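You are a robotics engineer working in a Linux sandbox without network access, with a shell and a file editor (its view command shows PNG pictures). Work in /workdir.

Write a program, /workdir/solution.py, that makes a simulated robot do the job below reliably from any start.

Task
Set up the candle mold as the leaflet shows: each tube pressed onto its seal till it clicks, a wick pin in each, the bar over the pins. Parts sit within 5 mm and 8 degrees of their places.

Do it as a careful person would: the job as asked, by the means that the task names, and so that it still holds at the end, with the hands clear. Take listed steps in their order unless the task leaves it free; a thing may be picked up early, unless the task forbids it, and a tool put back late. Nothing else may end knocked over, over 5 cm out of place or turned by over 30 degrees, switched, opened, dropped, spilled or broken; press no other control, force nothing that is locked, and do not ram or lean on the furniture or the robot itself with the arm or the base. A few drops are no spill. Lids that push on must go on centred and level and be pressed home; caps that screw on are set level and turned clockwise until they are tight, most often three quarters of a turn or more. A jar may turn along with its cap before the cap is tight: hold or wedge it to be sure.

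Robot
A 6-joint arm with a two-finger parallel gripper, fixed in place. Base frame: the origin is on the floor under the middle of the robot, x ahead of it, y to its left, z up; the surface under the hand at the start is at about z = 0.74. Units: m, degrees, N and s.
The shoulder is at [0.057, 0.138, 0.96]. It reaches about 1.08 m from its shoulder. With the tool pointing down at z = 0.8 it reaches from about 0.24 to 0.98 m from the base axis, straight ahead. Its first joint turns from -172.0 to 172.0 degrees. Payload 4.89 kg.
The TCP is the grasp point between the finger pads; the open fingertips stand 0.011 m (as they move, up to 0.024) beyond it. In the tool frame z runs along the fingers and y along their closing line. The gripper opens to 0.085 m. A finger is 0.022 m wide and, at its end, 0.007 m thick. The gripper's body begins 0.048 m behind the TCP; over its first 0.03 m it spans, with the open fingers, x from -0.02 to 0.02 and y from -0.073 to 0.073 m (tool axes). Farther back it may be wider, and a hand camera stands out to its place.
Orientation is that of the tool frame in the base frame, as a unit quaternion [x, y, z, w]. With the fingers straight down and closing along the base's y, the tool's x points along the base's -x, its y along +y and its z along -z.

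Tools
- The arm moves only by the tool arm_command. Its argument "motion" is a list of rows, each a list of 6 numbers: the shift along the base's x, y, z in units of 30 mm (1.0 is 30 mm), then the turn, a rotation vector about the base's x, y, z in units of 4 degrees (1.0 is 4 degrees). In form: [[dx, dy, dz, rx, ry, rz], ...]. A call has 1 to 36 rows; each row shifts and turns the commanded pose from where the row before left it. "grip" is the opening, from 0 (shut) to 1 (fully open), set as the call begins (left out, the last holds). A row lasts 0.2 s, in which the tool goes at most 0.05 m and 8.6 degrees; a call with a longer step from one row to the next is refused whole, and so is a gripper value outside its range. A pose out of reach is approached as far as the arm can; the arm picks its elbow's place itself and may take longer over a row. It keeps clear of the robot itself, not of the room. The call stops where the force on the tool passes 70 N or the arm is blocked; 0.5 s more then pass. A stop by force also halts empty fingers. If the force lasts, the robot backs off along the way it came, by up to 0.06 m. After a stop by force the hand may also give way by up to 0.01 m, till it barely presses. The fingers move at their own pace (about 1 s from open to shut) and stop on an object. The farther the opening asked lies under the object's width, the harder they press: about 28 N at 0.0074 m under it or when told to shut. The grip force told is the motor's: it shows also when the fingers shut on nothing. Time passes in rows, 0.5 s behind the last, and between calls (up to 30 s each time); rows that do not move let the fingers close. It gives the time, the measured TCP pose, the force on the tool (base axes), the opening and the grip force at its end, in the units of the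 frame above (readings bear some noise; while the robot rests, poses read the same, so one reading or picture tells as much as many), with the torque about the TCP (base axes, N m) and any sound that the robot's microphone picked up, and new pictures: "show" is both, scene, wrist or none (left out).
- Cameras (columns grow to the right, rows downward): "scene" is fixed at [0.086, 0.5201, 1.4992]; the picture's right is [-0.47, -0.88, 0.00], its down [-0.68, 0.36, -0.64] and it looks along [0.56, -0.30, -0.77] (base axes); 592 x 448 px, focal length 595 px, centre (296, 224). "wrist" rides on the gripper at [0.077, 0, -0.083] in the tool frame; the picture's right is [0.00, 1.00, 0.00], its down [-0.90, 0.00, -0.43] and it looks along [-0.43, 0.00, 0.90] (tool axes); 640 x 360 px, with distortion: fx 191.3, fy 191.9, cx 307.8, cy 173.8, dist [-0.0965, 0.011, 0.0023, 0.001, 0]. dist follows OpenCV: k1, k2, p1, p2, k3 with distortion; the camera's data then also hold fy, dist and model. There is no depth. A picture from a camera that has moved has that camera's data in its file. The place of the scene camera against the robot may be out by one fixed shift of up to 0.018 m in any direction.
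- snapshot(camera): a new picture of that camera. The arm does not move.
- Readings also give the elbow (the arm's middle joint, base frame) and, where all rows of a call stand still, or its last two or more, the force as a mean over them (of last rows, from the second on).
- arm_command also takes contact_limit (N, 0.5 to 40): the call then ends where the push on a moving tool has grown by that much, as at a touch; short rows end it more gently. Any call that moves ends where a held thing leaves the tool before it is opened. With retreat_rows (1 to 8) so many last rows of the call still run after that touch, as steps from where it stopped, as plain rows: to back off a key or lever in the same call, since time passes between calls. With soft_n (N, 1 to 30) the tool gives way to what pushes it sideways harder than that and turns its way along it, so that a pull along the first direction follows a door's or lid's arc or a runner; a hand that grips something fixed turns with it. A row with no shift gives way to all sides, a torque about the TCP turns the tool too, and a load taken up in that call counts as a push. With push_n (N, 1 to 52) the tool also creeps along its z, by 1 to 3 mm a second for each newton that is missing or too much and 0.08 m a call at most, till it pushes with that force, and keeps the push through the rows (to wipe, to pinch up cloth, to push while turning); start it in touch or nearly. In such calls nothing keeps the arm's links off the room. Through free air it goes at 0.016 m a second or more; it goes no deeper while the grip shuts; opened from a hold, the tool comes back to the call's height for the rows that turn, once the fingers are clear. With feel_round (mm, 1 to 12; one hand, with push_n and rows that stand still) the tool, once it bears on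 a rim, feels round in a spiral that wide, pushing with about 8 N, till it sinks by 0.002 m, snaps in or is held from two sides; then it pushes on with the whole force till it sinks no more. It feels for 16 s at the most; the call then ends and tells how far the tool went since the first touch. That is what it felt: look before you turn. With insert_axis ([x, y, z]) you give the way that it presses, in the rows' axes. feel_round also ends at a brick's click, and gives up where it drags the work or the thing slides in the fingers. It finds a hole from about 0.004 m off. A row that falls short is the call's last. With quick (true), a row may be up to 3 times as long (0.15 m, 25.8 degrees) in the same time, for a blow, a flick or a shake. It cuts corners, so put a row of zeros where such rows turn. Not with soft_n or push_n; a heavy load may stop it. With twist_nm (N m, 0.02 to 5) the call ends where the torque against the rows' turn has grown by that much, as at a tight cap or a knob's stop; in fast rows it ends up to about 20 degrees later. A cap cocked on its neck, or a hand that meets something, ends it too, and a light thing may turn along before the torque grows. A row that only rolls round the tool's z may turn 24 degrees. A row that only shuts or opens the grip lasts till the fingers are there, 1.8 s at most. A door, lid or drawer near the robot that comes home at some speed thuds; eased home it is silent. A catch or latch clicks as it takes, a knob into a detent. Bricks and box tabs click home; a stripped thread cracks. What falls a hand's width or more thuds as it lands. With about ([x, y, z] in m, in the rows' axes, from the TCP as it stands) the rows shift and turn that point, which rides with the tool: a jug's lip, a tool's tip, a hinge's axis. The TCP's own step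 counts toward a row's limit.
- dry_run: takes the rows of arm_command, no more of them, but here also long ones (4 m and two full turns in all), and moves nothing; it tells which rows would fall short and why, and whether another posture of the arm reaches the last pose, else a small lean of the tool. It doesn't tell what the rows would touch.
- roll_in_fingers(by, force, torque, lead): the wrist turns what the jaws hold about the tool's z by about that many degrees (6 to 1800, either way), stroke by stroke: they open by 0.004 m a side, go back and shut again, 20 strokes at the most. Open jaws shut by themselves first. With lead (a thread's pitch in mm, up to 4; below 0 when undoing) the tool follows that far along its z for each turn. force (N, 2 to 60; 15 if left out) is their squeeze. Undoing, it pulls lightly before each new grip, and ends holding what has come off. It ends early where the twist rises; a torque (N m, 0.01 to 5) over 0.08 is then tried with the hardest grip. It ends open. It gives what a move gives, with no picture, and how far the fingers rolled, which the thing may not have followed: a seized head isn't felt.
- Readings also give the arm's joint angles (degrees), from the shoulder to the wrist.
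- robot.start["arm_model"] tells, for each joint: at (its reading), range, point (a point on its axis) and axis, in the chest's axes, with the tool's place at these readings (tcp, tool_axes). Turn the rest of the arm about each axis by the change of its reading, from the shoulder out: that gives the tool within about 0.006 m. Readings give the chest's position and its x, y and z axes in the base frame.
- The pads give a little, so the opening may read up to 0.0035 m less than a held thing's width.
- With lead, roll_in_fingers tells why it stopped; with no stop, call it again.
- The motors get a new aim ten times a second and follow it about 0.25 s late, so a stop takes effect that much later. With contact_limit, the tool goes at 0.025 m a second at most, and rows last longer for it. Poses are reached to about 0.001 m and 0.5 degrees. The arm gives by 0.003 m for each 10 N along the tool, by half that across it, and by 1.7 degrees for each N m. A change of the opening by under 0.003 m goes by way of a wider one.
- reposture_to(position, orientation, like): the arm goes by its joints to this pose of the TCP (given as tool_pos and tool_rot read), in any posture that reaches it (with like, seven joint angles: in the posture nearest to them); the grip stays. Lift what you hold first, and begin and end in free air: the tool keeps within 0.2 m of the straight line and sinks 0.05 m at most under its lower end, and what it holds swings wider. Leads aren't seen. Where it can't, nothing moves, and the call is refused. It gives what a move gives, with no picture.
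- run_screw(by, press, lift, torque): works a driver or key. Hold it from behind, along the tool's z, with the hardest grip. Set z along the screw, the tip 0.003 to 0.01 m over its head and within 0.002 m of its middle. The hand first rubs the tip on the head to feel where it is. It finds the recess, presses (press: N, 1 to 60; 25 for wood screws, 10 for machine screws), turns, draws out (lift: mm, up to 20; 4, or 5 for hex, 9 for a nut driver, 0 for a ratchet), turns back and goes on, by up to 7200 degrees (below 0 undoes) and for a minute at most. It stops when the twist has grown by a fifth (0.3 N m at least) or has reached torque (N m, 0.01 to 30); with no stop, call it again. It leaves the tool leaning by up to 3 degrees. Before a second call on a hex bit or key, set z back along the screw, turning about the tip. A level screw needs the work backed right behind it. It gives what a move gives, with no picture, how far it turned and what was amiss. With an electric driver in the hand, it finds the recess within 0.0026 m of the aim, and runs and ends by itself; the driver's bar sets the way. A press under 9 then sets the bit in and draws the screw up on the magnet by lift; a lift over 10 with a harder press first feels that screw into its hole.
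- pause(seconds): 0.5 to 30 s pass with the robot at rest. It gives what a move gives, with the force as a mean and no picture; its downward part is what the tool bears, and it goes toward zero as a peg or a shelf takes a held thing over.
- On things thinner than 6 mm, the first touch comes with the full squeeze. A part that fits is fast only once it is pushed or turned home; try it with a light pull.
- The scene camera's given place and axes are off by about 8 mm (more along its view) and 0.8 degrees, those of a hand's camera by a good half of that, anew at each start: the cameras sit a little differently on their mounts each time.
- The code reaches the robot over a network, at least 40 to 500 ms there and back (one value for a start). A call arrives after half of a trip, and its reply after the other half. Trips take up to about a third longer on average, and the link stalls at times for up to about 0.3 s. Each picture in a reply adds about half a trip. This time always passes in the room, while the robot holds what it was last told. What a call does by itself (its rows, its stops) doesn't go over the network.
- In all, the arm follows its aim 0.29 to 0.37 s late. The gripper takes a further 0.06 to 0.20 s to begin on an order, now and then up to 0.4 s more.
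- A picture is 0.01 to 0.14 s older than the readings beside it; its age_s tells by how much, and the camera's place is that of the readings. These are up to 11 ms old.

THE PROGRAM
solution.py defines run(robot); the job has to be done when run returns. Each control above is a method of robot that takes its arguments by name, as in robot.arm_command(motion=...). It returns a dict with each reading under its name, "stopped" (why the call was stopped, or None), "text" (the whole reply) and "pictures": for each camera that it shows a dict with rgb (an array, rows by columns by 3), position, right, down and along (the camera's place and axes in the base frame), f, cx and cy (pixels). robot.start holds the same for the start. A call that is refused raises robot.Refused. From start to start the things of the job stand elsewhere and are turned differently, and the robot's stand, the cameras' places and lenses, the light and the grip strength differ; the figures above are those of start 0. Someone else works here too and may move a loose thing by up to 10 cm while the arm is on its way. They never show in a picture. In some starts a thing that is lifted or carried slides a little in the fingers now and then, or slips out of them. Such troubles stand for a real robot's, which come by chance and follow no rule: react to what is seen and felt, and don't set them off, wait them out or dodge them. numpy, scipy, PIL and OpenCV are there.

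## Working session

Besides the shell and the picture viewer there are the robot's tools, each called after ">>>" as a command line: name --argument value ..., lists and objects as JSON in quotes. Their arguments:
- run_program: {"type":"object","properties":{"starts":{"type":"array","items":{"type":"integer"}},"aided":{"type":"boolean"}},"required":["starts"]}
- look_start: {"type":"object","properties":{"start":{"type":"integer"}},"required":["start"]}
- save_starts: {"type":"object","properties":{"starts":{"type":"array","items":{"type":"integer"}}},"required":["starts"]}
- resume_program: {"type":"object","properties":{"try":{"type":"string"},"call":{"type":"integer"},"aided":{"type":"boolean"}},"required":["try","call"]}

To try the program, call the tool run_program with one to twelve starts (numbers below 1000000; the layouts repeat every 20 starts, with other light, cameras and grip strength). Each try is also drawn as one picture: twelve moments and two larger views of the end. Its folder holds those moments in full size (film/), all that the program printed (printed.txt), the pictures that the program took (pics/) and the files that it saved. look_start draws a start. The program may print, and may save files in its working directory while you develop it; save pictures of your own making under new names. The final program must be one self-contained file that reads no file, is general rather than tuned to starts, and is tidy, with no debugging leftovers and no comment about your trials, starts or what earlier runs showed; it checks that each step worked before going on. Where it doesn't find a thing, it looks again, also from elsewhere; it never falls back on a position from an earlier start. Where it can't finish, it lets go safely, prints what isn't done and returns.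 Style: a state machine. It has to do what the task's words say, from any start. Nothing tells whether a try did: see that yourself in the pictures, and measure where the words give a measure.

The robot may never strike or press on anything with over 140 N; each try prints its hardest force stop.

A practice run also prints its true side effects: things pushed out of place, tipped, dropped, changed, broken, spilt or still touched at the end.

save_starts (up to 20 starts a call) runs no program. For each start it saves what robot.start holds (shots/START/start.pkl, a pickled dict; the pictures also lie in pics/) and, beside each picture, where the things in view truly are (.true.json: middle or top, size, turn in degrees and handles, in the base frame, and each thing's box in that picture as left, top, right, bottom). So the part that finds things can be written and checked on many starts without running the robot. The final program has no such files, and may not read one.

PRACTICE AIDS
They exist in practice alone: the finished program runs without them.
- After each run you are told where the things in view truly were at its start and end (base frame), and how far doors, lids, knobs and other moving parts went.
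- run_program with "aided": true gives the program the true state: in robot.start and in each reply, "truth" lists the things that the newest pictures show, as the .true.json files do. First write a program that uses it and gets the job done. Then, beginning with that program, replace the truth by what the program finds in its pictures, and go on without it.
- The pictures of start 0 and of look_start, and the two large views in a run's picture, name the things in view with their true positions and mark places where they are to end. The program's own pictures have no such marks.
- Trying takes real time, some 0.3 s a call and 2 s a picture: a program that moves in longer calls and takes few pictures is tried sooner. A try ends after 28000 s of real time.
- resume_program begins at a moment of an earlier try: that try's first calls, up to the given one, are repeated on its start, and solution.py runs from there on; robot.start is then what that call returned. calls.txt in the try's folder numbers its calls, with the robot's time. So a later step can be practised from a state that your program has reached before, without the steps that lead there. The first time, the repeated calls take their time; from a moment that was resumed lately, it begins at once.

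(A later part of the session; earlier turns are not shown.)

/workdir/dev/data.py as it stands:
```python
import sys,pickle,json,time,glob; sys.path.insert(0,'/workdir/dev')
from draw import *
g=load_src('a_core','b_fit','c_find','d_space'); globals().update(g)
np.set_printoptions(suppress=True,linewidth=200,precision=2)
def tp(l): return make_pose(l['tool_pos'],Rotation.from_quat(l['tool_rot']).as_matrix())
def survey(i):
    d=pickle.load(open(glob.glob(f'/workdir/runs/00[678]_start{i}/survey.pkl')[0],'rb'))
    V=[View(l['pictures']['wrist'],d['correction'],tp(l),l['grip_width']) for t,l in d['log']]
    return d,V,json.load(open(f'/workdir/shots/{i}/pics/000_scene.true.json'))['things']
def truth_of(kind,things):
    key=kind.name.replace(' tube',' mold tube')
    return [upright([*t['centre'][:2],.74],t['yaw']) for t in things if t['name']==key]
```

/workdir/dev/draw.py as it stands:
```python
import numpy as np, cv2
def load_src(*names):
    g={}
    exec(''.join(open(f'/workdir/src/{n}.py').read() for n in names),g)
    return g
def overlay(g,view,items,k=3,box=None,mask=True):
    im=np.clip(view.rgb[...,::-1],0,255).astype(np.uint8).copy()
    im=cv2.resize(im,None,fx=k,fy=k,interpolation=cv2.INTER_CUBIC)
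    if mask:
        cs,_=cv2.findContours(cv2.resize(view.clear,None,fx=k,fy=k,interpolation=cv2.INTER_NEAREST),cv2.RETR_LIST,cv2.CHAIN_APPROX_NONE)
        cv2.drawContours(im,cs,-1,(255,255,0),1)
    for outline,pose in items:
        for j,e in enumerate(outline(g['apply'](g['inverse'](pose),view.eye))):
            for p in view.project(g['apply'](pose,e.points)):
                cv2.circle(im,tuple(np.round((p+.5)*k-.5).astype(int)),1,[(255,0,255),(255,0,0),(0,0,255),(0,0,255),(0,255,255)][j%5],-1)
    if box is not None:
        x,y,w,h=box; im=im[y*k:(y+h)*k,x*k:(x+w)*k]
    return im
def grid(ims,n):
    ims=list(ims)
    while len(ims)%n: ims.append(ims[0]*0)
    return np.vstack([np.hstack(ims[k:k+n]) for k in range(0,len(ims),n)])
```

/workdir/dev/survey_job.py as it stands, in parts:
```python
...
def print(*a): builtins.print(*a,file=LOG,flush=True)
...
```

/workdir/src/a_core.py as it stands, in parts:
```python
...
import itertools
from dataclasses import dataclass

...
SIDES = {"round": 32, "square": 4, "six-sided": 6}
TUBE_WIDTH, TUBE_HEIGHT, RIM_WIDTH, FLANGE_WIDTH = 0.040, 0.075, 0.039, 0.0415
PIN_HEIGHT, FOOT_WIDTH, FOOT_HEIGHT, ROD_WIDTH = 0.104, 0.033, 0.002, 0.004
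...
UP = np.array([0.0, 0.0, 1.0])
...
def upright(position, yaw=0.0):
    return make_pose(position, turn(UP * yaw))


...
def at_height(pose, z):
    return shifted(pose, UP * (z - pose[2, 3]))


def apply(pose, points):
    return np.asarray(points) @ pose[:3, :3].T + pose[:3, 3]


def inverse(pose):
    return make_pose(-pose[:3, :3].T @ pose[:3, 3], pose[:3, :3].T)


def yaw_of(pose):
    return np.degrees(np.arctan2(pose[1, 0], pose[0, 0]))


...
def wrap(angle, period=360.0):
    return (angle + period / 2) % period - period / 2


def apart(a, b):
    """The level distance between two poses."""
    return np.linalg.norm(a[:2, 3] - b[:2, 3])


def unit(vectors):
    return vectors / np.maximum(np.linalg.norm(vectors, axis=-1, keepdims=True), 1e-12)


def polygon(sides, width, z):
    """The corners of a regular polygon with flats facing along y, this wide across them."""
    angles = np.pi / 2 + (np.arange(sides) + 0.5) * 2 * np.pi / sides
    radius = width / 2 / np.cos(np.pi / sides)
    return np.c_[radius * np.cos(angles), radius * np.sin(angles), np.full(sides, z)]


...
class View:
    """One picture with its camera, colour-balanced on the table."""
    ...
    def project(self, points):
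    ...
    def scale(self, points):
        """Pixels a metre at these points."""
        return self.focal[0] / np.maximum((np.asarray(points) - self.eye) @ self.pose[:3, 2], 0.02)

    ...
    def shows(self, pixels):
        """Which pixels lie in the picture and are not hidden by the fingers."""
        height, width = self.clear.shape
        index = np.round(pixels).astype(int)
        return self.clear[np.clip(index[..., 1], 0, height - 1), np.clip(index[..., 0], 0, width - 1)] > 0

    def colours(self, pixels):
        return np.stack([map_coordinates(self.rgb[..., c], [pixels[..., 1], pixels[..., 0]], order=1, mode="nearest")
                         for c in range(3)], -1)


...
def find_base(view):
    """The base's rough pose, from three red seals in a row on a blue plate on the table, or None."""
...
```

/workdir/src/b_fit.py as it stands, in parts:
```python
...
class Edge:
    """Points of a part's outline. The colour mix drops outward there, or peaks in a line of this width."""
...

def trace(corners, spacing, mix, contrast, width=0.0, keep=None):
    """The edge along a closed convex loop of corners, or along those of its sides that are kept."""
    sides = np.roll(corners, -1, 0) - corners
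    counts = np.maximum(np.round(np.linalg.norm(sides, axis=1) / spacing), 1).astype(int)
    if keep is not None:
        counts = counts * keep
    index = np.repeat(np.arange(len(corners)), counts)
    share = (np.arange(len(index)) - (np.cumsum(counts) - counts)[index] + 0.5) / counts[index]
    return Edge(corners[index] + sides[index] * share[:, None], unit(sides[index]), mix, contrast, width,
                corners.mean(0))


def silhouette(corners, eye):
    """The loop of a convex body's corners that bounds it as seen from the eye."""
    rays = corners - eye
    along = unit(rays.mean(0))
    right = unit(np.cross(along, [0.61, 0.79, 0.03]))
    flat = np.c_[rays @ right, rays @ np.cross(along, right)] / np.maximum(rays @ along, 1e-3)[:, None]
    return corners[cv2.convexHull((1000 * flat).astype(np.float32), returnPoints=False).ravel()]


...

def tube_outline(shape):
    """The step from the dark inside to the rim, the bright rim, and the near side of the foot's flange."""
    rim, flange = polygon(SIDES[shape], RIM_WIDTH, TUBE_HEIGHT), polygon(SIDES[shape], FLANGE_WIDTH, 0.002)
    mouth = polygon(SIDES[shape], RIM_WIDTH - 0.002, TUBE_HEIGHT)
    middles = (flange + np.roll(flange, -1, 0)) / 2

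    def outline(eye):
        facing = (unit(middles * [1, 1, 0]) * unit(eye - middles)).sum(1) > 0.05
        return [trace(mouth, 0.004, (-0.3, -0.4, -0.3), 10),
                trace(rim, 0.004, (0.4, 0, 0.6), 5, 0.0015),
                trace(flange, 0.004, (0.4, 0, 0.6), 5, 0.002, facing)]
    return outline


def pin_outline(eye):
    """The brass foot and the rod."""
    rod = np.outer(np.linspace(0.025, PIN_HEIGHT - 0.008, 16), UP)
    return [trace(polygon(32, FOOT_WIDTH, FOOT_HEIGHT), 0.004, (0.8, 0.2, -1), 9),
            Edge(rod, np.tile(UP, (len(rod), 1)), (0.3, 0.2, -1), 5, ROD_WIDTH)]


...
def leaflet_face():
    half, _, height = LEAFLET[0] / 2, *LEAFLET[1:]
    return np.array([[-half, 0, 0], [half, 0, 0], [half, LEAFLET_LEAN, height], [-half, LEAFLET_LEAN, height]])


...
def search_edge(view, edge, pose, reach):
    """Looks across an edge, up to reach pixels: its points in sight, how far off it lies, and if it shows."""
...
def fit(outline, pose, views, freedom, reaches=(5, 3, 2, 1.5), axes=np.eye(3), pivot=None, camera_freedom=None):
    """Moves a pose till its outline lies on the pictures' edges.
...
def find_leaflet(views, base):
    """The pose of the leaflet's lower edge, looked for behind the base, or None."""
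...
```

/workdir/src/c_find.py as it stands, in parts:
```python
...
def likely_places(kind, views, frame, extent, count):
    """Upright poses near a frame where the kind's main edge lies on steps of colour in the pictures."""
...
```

View /workdir/v/a.png

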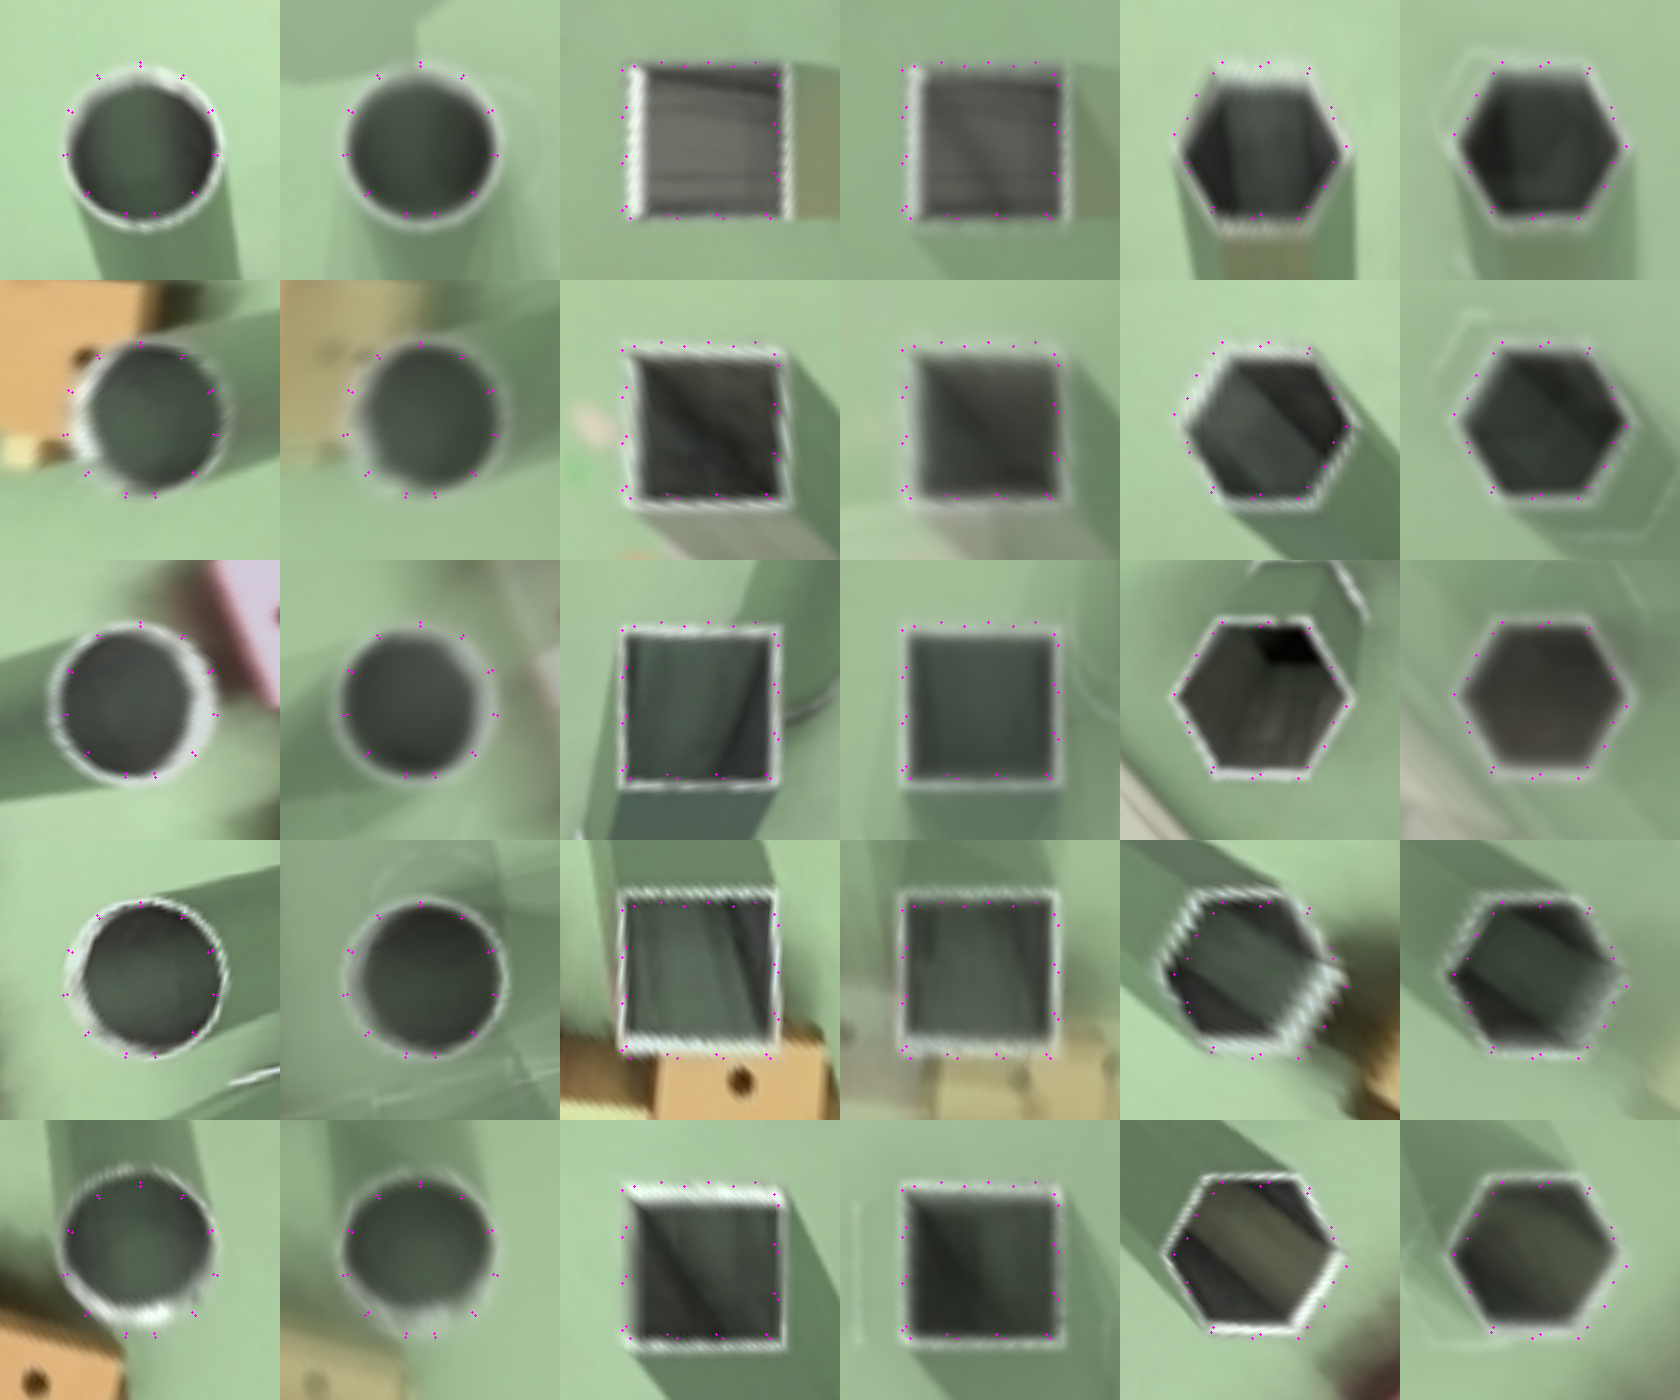

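```bash
cd /workdir; python - <<'E'
s=open('src/b_fit.py').read()
a=s.index("def tube_outline"); b=s.index("def pin_outline")
s=s[:a]+'''def tube_outline(shape):
    """The step from the dark inside to the bright bead of the rim, that bead, and the near side of the foot's flange."""
    rim = trace(polygon(SIDES[shape], RIM_WIDTH, TUBE_HEIGHT - BEAD / 2), 0.004, (0.4, 0, 0.6), 5, BEAD)
    mouth = trace(polygon(SIDES[shape], MOUTH_WIDTH, TUBE_HEIGHT), 0.004, (-0.3, -0.4, -0.3), 10)
    flange = trace(polygon(SIDES[shape], FLANGE_WIDTH, BEAD), 0.004, (0.4, 0, 0.6), 5, BEAD)

    def facing(edge, eye):
        return (np.cross(edge.tangents, UP) * unit(eye - edge.points)).sum(1)

    def outline(eye):
        far, near = facing(mouth, eye) < 0, facing(flange, eye) > 0.05
        return [replace(mouth, points=mouth.points - np.outer(far, UP * BEAD)), rim,
                replace(flange, points=flange.points[near], tangents=flange.tangents[near])]
    return outline


'''+s[b:]
a=s.index("def trace"); b=s.index("def silhouette")
s=s[:a]+'''def trace(corners, spacing, mix, contrast, width=0.0):
    """The edge along a closed convex loop of corners."""
    sides = np.roll(corners, -1, 0) - corners
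    counts = np.maximum(np.round(np.linalg.norm(sides, axis=1) / spacing), 1).astype(int)
    index = np.repeat(np.arange(len(corners)), counts)
    share = (np.arange(len(index)) - (np.cumsum(counts) - counts)[index] + 0.5) / counts[index]
    return Edge(corners[index] + sides[index] * share[:, None], unit(sides[index]), mix, contrast, width,
                corners.mean(0))


'''+s[b:]
open('src/b_fit.py','w').write(s)
s=open('src/a_core.py').read()
s=s.replace("from dataclasses import dataclass","from dataclasses import dataclass, replace")
s=s.replace("TUBE_WIDTH, TUBE_HEIGHT, RIM_WIDTH, FLANGE_WIDTH = 0.040, 0.075, 0.039, 0.0415","TUBE_WIDTH, TUBE_HEIGHT, BEAD = 0.040, 0.075, 0.002\nMOUTH_WIDTH, RIM_WIDTH, FLANGE_WIDTH = 0.037, 0.039, 0.042")
open('src/a_core.py','w').write(s)
E
cd dev; cat > t_edge.py <<'E'
from data import *
# per edge: regress the measured offset (m) on [dz, widening], at the true pose
R={}
for i in range(20):
    d,V,things=survey(i)
    items=[(k.name,k.outline,p) for k in TUBES+[PIN,WICK_BAR] for p in truth_of(k,things)]+[('base',base_outline,d['base'])]
    for name,o,p in items:
        if name!='base':
            y=fit(o,p,V,(.005,.005,0.002,0,0,5)).pose; p=upright(p[:3,3],yaw_of(y))
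        else: p=at_height(p,.74)
        for v in V:
            if v.scale(p[:3,3])<480: continue
            for j,e in enumerate(o(apply(inverse(p),v.eye))):
                if not len(e.points): continue
                ok=v.shows(v.project(apply(p,e.points)))
                pts,n,off,sh=search_edge(v,e,p,2.5)
                out=np.cross(e.tangents[ok],UP)@p[:3,:3].T
                if e.inside is not None: out*=np.sign(((pts-apply(p,e.inside))*out).sum(1))[:,None]
                R.setdefault((name,j),[]).append(np.c_[n[:,2],(n*out).sum(1),off][sh])
for k,a in R.items():
    a=np.vstack(a); w=np.ones(len(a))
    for _ in range(8):
        x=np.linalg.lstsq(a[:,:2]*w[:,None],a[:,2]*w,rcond=None)[0]; r=a[:,2]-a[:,:2]@x; w=1/(1+(r/.7)**2)
    print(k,len(a),'dz, radius mm',x*1000,'res px',np.median(abs(r)).round(2))
E
python t_edge.py
```

```text
('round tube', 0) 3195 dz, radius mm [-0.87  0.07] res px 0.51
('round tube', 1) 3193 dz, radius mm [-0.4   0.14] res px 0.48
('round tube', 2) 1555 dz, radius mm [ 0.02 -0.4 ] res px 0.4
('square tube', 0) 3420 dz, radius mm [-0.96  0.15] res px 0.4
('square tube', 1) 3838 dz, radius mm [-0.9   0.05] res px 0.39
('square tube', 2) 1666 dz, radius mm [-0.04 -0.25] res px 0.32
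('six-sided tube', 0) 3023 dz, radius mm [-0.87  0.07] res px 0.42
('six-sided tube', 1) 3661 dz, radius mm [-0.82  0.02] res px 0.41
('six-sided tube', 2) 1633 dz, radius mm [0.4  0.03] res px 0.34
('wick pin', 0) 10167 dz, radius mm [-1.51 -0.06] res px 0.32
('wick pin', 1) 4803 dz, radius mm [-1.18e+14  0.00e+00] res px 0.32
('wick bar', 0) 12443 dz, radius mm [-1.42  0.36] res px 0.27
('wick bar', 1) 1613 dz, radius mm [-1.4  -0.21] res px 0.28
('wick bar', 2) 1640 dz, radius mm [-1.36 -0.19] res px 0.29
('wick bar', 3) 1547 dz, radius mm [-1.33 -0.11] res px 0.28
('base', 0) 5006 dz, radius mm [-0.99  0.14] res px 0.1
('base', 1) 7164 dz, radius mm [-1.03  0.14] res px 0.1
('base', 2) 6302 dz, radius mm [-1.17  0.12] res px 0.12
('base', 3) 5520 dz, radius mm [-1.42  0.01] res px 0.16
('base', 4) 10243 dz, radius mm [-1.78  0.2 ] res px 0.15
```

```bash
cd /workdir/dev; cat > t_find.py <<'E'
from data import *
for i in range(20):
    d,V,things=survey(i); base=d['base']; t=time.time(); out=[]
    for kind in TUBES+[PIN,WICK_BAR]:
        T=truth_of(kind,things); o=[]
        for p,s in likely_places(kind,V,base,(.5,.36),len(T)+(5 if kind is PIN else 2 if kind in TUBES else 1)):
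            if kind is PIN and apart(p,base)<.09 and abs(apply(inverse(base),p[:3,3])[1])<.02: continue
            m=fit(kind.outline,p,V,(.005,.005,0,0,0,8*bool(kind.period)),(3,2,1.5))
            o.append('%d%s(%s)'%(100*s,'*' if min(apart(m.pose,q) for q in T)<.002 else '',','.join('%d'%(x*99) for x in m.found[:3])))
        out.append(' '.join(o))
    print(i,' | '.join(out))
E
python t_find.py
```

```text
0 81(74,63,69) 75*(95,94,95) 63(48,41,37) | 71*(93,89,59) 52(39,36,36) 42(27,26,11) | 81*(94,95,81) 71(56,67,57) 62(46,42,25) | 84*(97,88) 82*(94,99) 75*(97,93) 51(25,4) 47(22,0) | 82*(98,99,99) 30(13,0,0)
1 81(58,58,69) 76*(85,96,93) 65(45,38,42) | 71*(96,95,92) 51(42,42,40) 43(30,29,24) | 85*(95,94,89) 72(62,74,60) 64(50,47,36) | 82*(98,93) 80*(93,94) 74*(92,93) 53(27,0) 51(25,0) | 85*(99,99,99) 31(11,0,0)
2 79(70,66,67) 75(43,42,50) 75*(79,78,89) | 81*(93,94,73) 46(45,47,40) 41(33,32,29) | 76*(91,95,86) 70(54,55,49) 66(46,48,35) | 83*(98,99) 82*(97,99) 77*(82,99) 52(27,2) 47(23,0) | 82*(97,99,99) 30(9,0,0)
3 78(69,58,70) 74(41,39,45) 70*(89,90,92) | 82*(97,97,94) 47(43,40,36) 42(36,30,0) | 78*(93,92,89) 66(46,45,41) 66(49,61,56) | 81*(97,99) 80*(91,96) 74*(90,90) 53(28,0) 46(15,4) | 80*(89,94,99) 40(22,0,0)
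4 80(54,55,79) 74(52,46,54) 64*(90,94,82) | 74*(86,93,91) 49(33,25,23) 42(30,35,1) | 80*(91,95,93) 68(54,53,47) 61(62,68,56) | 74*(89,85) 73*(94,91) 73*(81,97) 50(29,6) 50(29,3) | 81*(98,99,99) 31(11,0,0)
5 76(74,63,62) 75(46,38,34) 70*(86,94,62) | 78*(87,93,76) 47(39,44,40) 45(22,19,10) | 75*(93,94,81) 68(44,44,31) 62(42,62,37) | 80*(91,99) 79*(92,99) 77*(97,99) 47(17,0) 45(19,1) | 79*(97,99,99) 33(25,0,0)
6 75*(91,91,93) 74(60,60,82) 67(43,40,49) | 76*(96,92,93) 49(35,33,0) 46(36,39,14) | 74*(86,90,96) 67(54,56,53) 64(47,48,48) | 84*(97,99) 82*(96,99) 75*(96,93) 45(23,0) 43(17,1) | 83*(98,99,99) 30(8,0,0)
7 76(72,66,70) 74(53,52,60) 70*(85,87,91) | 75*(86,93,90) 43(43,48,37) 42(29,30,50) | 76*(89,91,82) 70(58,59,55) 65(57,54,42) | 85*(97,99) 83*(88,79) 83*(98,97) 51(26,2) 50(30,0) | 83*(99,99,99) 30(30,0,0)
8 80(74,62,77) 72(50,42,33) 62*(82,82,84) | 77*(96,97,92) 44(41,43,49) 41(30,29,46) | 80*(98,98,92) 68(51,49,34) 56(43,54,55) | 73*(90,97) 59*(78,99) 51*(54,92) 45(17,2) 39(14,0) | 73*(70,86,90) 32(29,0,0)
9 79(69,62,77) 74*(86,81,87) 71(46,40,39) | 79*(92,88,64) 45(42,45,47) 45(26,27,0) | 79*(95,98,96) 68(61,59,46) 63(48,46,33) | 84*(98,82) 78*(97,94) 58*(69,89) 50(27,0) 47(23,0) | 83*(98,97,99) 31(9,0,0)
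10 80*(89,92,95) 73(40,44,56) 66(55,56,78) | 79*(91,97,92) 40(46,46,12) 39(35,38,27) | 75(58,60,56) 70(46,48,46) 67*(76,84,98) | 83*(93,89) 79*(94,82) 79*(98,99) 51(21,5) 46(24,0) | 80*(96,95,99) 32(17,0,0)
11 78(64,59,70) 72*(90,93,98) 70(46,44,44) | 70*(82,89,95) 45(43,42,33) 40(22,28,5) | 77*(97,96,88) 65(59,69,63) 61(45,49,40) | 83*(97,88) 82*(95,99) 77*(96,92) 51(24,5) 44(22,0) | 84*(97,94,99) 30(8,0,0)
12 80*(83,94,99) 76(63,61,78) 68(39,41,51) | 79*(88,98,88) 43(45,47,40) 42(33,39,3) | 78*(94,96,93) 75(68,70,63) 65(41,49,42) | 81*(92,99) 73*(87,96) 64*(78,87) 51(29,0) 48(30,2) | 83*(98,99,99) 30(17,0,0)
13 77(61,64,75) 70(50,43,50) 63*(82,81,99) | 74(88,89,95) 49(38,41,38) 37(26,30,6) | 77*(88,93,92) 61(50,46,44) 57(56,55,62) | 80*(91,99) 79*(97,93) 63*(74,88) 49(25,1) 46(26,1) | 80*(98,99,99) 31(34,17,0)
14 77(73,73,81) 67(40,43,43) 67*(86,90,97) | 72*(89,92,94) 45(33,32,0) 43(42,48,18) | 78*(89,92,94) 61(40,44,40) 61(63,64,65) | 83*(97,88) 80*(97,96) 80*(97,94) 50(29,0) 49(32,0) | 83*(99,99,99) 30(12,0,0)
15 79(58,56,69) 73*(87,89,92) 70(41,39,45) | 80*(92,97,93) 47(19,27,0) 46(40,39,48) | 84*(96,95,91) 69(42,45,38) 68(57,54,44) | 82*(96,99) 80*(96,97) 75*(93,93) 47(29,0) 42(23,0) | 82*(96,97,99) 31(18,0,0)
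16 78(75,60,61) 73*(91,91,92) 68(61,41,25) | 71*(88,83,36) 51(42,44,29) 43(17,21,23) | 78*(91,94,82) 67(59,51,16) 66(48,59,52) | 79*(96,99) 76*(87,96) 70*(84,93) 52(35,0) 48(33,0) | 77*(87,94,99) 31(5,0,0)
17 82(64,59,52) 71*(83,85,97) 61(40,40,41) | 78*(95,98,94) 50(48,48,22) 49(43,46,25) | 81*(87,93,56) 66(57,60,58) 59(45,46,42) | 84*(96,95) 81*(93,99) 78*(94,97) 56(37,4) 49(29,0) | 85*(98,99,99) 33(23,0,0)
18 71(60,58,79) 64(33,37,35) 61*(84,89,98) | 76*(85,88,68) 49(35,40,11) 43(30,31,6) | 71*(85,85,96) 66(34,29,19) 57(63,66,67) | 81*(96,96) 81*(94,99) 79*(85,99) 51(30,1) 47(29,1) | 83*(98,99,99) 30(18,0,0)
19 77(80,78,86) 72(43,40,45) 72*(94,92,82) | 80*(93,94,93) 47(51,53,42) 44(26,26,0) | 79*(94,94,93) 67(47,41,36) 67(67,68,58) | 81*(97,98) 76*(77,86) 74*(97,86) 49(26,1) 43(22,0) | 82*(92,99,99) 57(55,99,99)
```

```bash
cd /workdir/dev; cat > t_leaf.py <<'E'
from data import *
for i in range(20):
    d,V,things=survey(i); base=d['base']
    T=[t for t in d['log'][-1][1]['truth'] if 'mold leaflet' in t['name']][0]
    tr=upright(T['centre'],T['yaw'])
    lf=find_leaflet(V[:3],base); lf=at_height(lf,base[2,3])
    m=fit(leaflet_outline,lf,V,(.01,.01,0,6,0,4),(6,4,3,2),axes=lf[:3,:3])
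    f=apply(inverse(tr)@m.pose,leaflet_face())
    print(i,apply(inverse(tr),d['leaflet'][:3,3])[:2]*1000,apply(inverse(tr),lf[:3,3])[:2]*1000,round(wrap(yaw_of(lf)-T['yaw']),1),'lean fit',f[:2].mean(0)*1000,f[2:].mean(0)*1000,m.found,T['size'])
E
python t_leaf.py
```

```text
0 [  7.36 -86.65] [ -1.23 -92.92] 0.0 lean fit [  -0.68  -93.56 -134.28] [ -0.77  45.63 133.82] [0.62] [0.42, 0.193, 0.265]
1 [ -0.27 -89.6 ] [ -0.07 -93.5 ] 0.2 lean fit [   0.1   -93.81 -134.28] [ -0.31  46.34 133.31] [0.59] [0.42, 0.193, 0.265]
2 [ -1.9  -86.16] [  0.07 -91.73] 0.2 lean fit [  -0.02  -92.2  -133.77] [ -0.44  47.26 134.19] [0.75] [0.42, 0.193, 0.265]
3 [  -2.35 -101.56] [ -1.45 -96.48] -0.5 lean fit [  -0.39  -96.24 -134.13] [  0.81  45.56 132.6 ] [0.53] [0.42, 0.193, 0.265]
4 [  2.48 -92.48] [ -0.33 -91.42] -0.0 lean fit [  -0.46  -91.89 -134.32] [ -0.21  46.53 134.17] [0.72] [0.42, 0.193, 0.265]
5 [ -9.16 -96.91] [ -1.58 -90.83] -0.5 lean fit [  -1.47  -91.27 -133.44] [ -0.41  44.29 136.51] [0.7] [0.42, 0.193, 0.265]
6 [ -0.39 -94.2 ] [ -0.39 -91.83] -0.0 lean fit [  -0.44  -92.03 -134.37] [ -0.61  47.61 133.5 ] [0.62] [0.42, 0.193, 0.265]
7 [  1.25 -85.73] [ -0.19 -91.75] -0.0 lean fit [   0.17  -92.41 -134.36] [  0.18  47.6  133.32] [0.63] [0.42, 0.193, 0.265]
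8 [-56.61 -83.05] [  0.31 -92.  ] 0.2 lean fit [   0.25  -92.18 -133.88] [ -0.37  45.9  134.79] [0.73] [0.42, 0.193, 0.265]
9 [  7.54 -88.81] [  1.02 -92.64] 0.4 lean fit [   1.2   -92.99 -134.18] [  0.41  46.28 133.88] [0.69] [0.42, 0.193, 0.265]
10 [ -3.42 -90.84] [ -0.24 -95.64] -0.0 lean fit [   0.18  -95.07 -134.18] [  0.01  44.88 133.52] [0.59] [0.42, 0.193, 0.265]
11 [  2.97 -91.04] [  0.06 -91.56] 0.3 lean fit [   0.37  -91.45 -133.95] [ -0.53  46.34 134.87] [0.75] [0.42, 0.193, 0.265]
12 [ -4.03 -90.26] [ -0.44 -91.84] -0.0 lean fit [  -0.46  -92.13 -134.01] [ -0.42  47.04 134.1 ] [0.68] [0.42, 0.193, 0.265]
13 [ -0.94 -92.4 ] [ -1.33 -91.42] -0.4 lean fit [  -1.11  -92.19 -134.25] [ -0.27  46.96 133.87] [0.67] [0.42, 0.193, 0.265]
14 [ -3.68 -94.81] [ -0.65 -92.31] -0.1 lean fit [  -0.71  -92.35 -134.24] [ -0.92  49.81 132.3 ] [0.73] [0.42, 0.193, 0.265]
15 [ -2.64 -91.62] [ -2.08 -91.93] -0.3 lean fit [  -2.06  -92.39 -134.23] [ -1.14  45.79 134.39] [0.7] [0.42, 0.193, 0.265]
16 [ -3.48 -91.29] [ -1.27 -93.97] -0.4 lean fit [  -1.1   -93.84 -134.13] [ -0.05  40.48 136.43] [0.51] [0.42, 0.193, 0.265]
17 [  -5.6 -100.1] [ -1.69 -95.54] -0.5 lean fit [  -0.98  -93.56 -134.37] [ -0.23  48.15 132.4 ] [0.52] [0.42, 0.193, 0.265]
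18 [  0.71 -87.55] [ -0.8  -92.11] -0.5 lean fit [  -1.    -92.25 -134.36] [  0.24  46.85 133.77] [0.78] [0.42, 0.193, 0.265]
19 [ -0.64 -95.14] [  1.36 -93.1 ] 0.0 lean fit [   1.19  -93.92 -134.36] [  1.26  47.06 132.8 ] [0.59] [0.42, 0.193, 0.265]
```

```bash
cd /workdir/dev; cat > t_other.py <<'E'
from data import *
for i in range(0,20,2):
    d,V,things=survey(i); base=d['base']; seen={}
    for t,l in d['log']:
        for t in l['truth']:
            if not any(k in t['name'] for k in ('wick','mold tube')): seen[t['name']]=t
    print(i,'; '.join('%s %s %s'%(n,apply(inverse(base),t['centre']),t['size'] if i==0 else '') for n,t in seen.items() if i==0 or 'leaflet' in n or 'rest' in n))
E
python t_other.py
```

```text
0 candle mold leaflet [-0.06  0.23  0.13] [0.42, 0.193, 0.265]; daisy blotter [-0.48 -0.    0.02] [0.17, 0.054, 0.003]; corrugated card [-0.48  0.09  0.02] [0.17, 0.054, 0.004]; sheet rest [-0.48 -0.    0.01] [0.102, 0.262, 0.014]
2 candle mold leaflet [0.   0.26 0.13] ; sheet rest [-0.48 -0.    0.01] 
4 candle mold leaflet [0.   0.26 0.13] ; sheet rest [-0.48 -0.    0.01] 
6 candle mold leaflet [0.06 0.26 0.13] ; sheet rest [-0.48 -0.    0.01] 
8 candle mold leaflet [-0.03  0.26  0.13] ; sheet rest [-0.48 -0.    0.01] 
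10 candle mold leaflet [-0.02  0.24  0.13] ; sheet rest [-0.48  0.    0.01] 
12 candle mold leaflet [0.   0.26 0.13] ; sheet rest [-0.48 -0.    0.01] 
14 candle mold leaflet [-0.02  0.25  0.13] ; sheet rest [-0.48 -0.    0.01] 
16 candle mold leaflet [-0.01  0.26  0.13] ; sheet rest [-0.48 -0.    0.01] 
18 candle mold leaflet [0.02 0.27 0.13] ; sheet rest [-0.48 -0.    0.01] 
```

```bash
cd /workdir/dev; cat > t_other.py <<'E'
from data import *
ims=[]
for i in (7,9,14):
    d,V,things=survey(i); base=d['base']
    s=View(d['start']['pictures']['scene'])
    b=find_base(s)
    xs=np.arange(-1.1,.6,.002); ys=np.arange(.5,-.45,-.002)
    im=np.clip(s.colours(s.project(apply(b,np.stack(np.broadcast_arrays(xs,ys[:,None],0),-1))))[...,::-1],0,255).astype(np.uint8).copy()
    for x in np.arange(-1.1,.6,.1): cv2.line(im,(int((x+1.1)/.002),0),(int((x+1.1)/.002),999),(255,0,0) if abs(x)>.01 else (0,0,255),1)
    for y in np.arange(-.4,.5,.1): cv2.line(im,(0,int((.5-y)/.002)),(999,int((.5-y)/.002)),(255,0,0) if abs(y)>.01 else (0,0,255),1)
    ims.append(im)
cv2.imwrite('../v/a.png',np.vstack(ims[:2]))
E
python t_other.py
```

```text
(no output)
```

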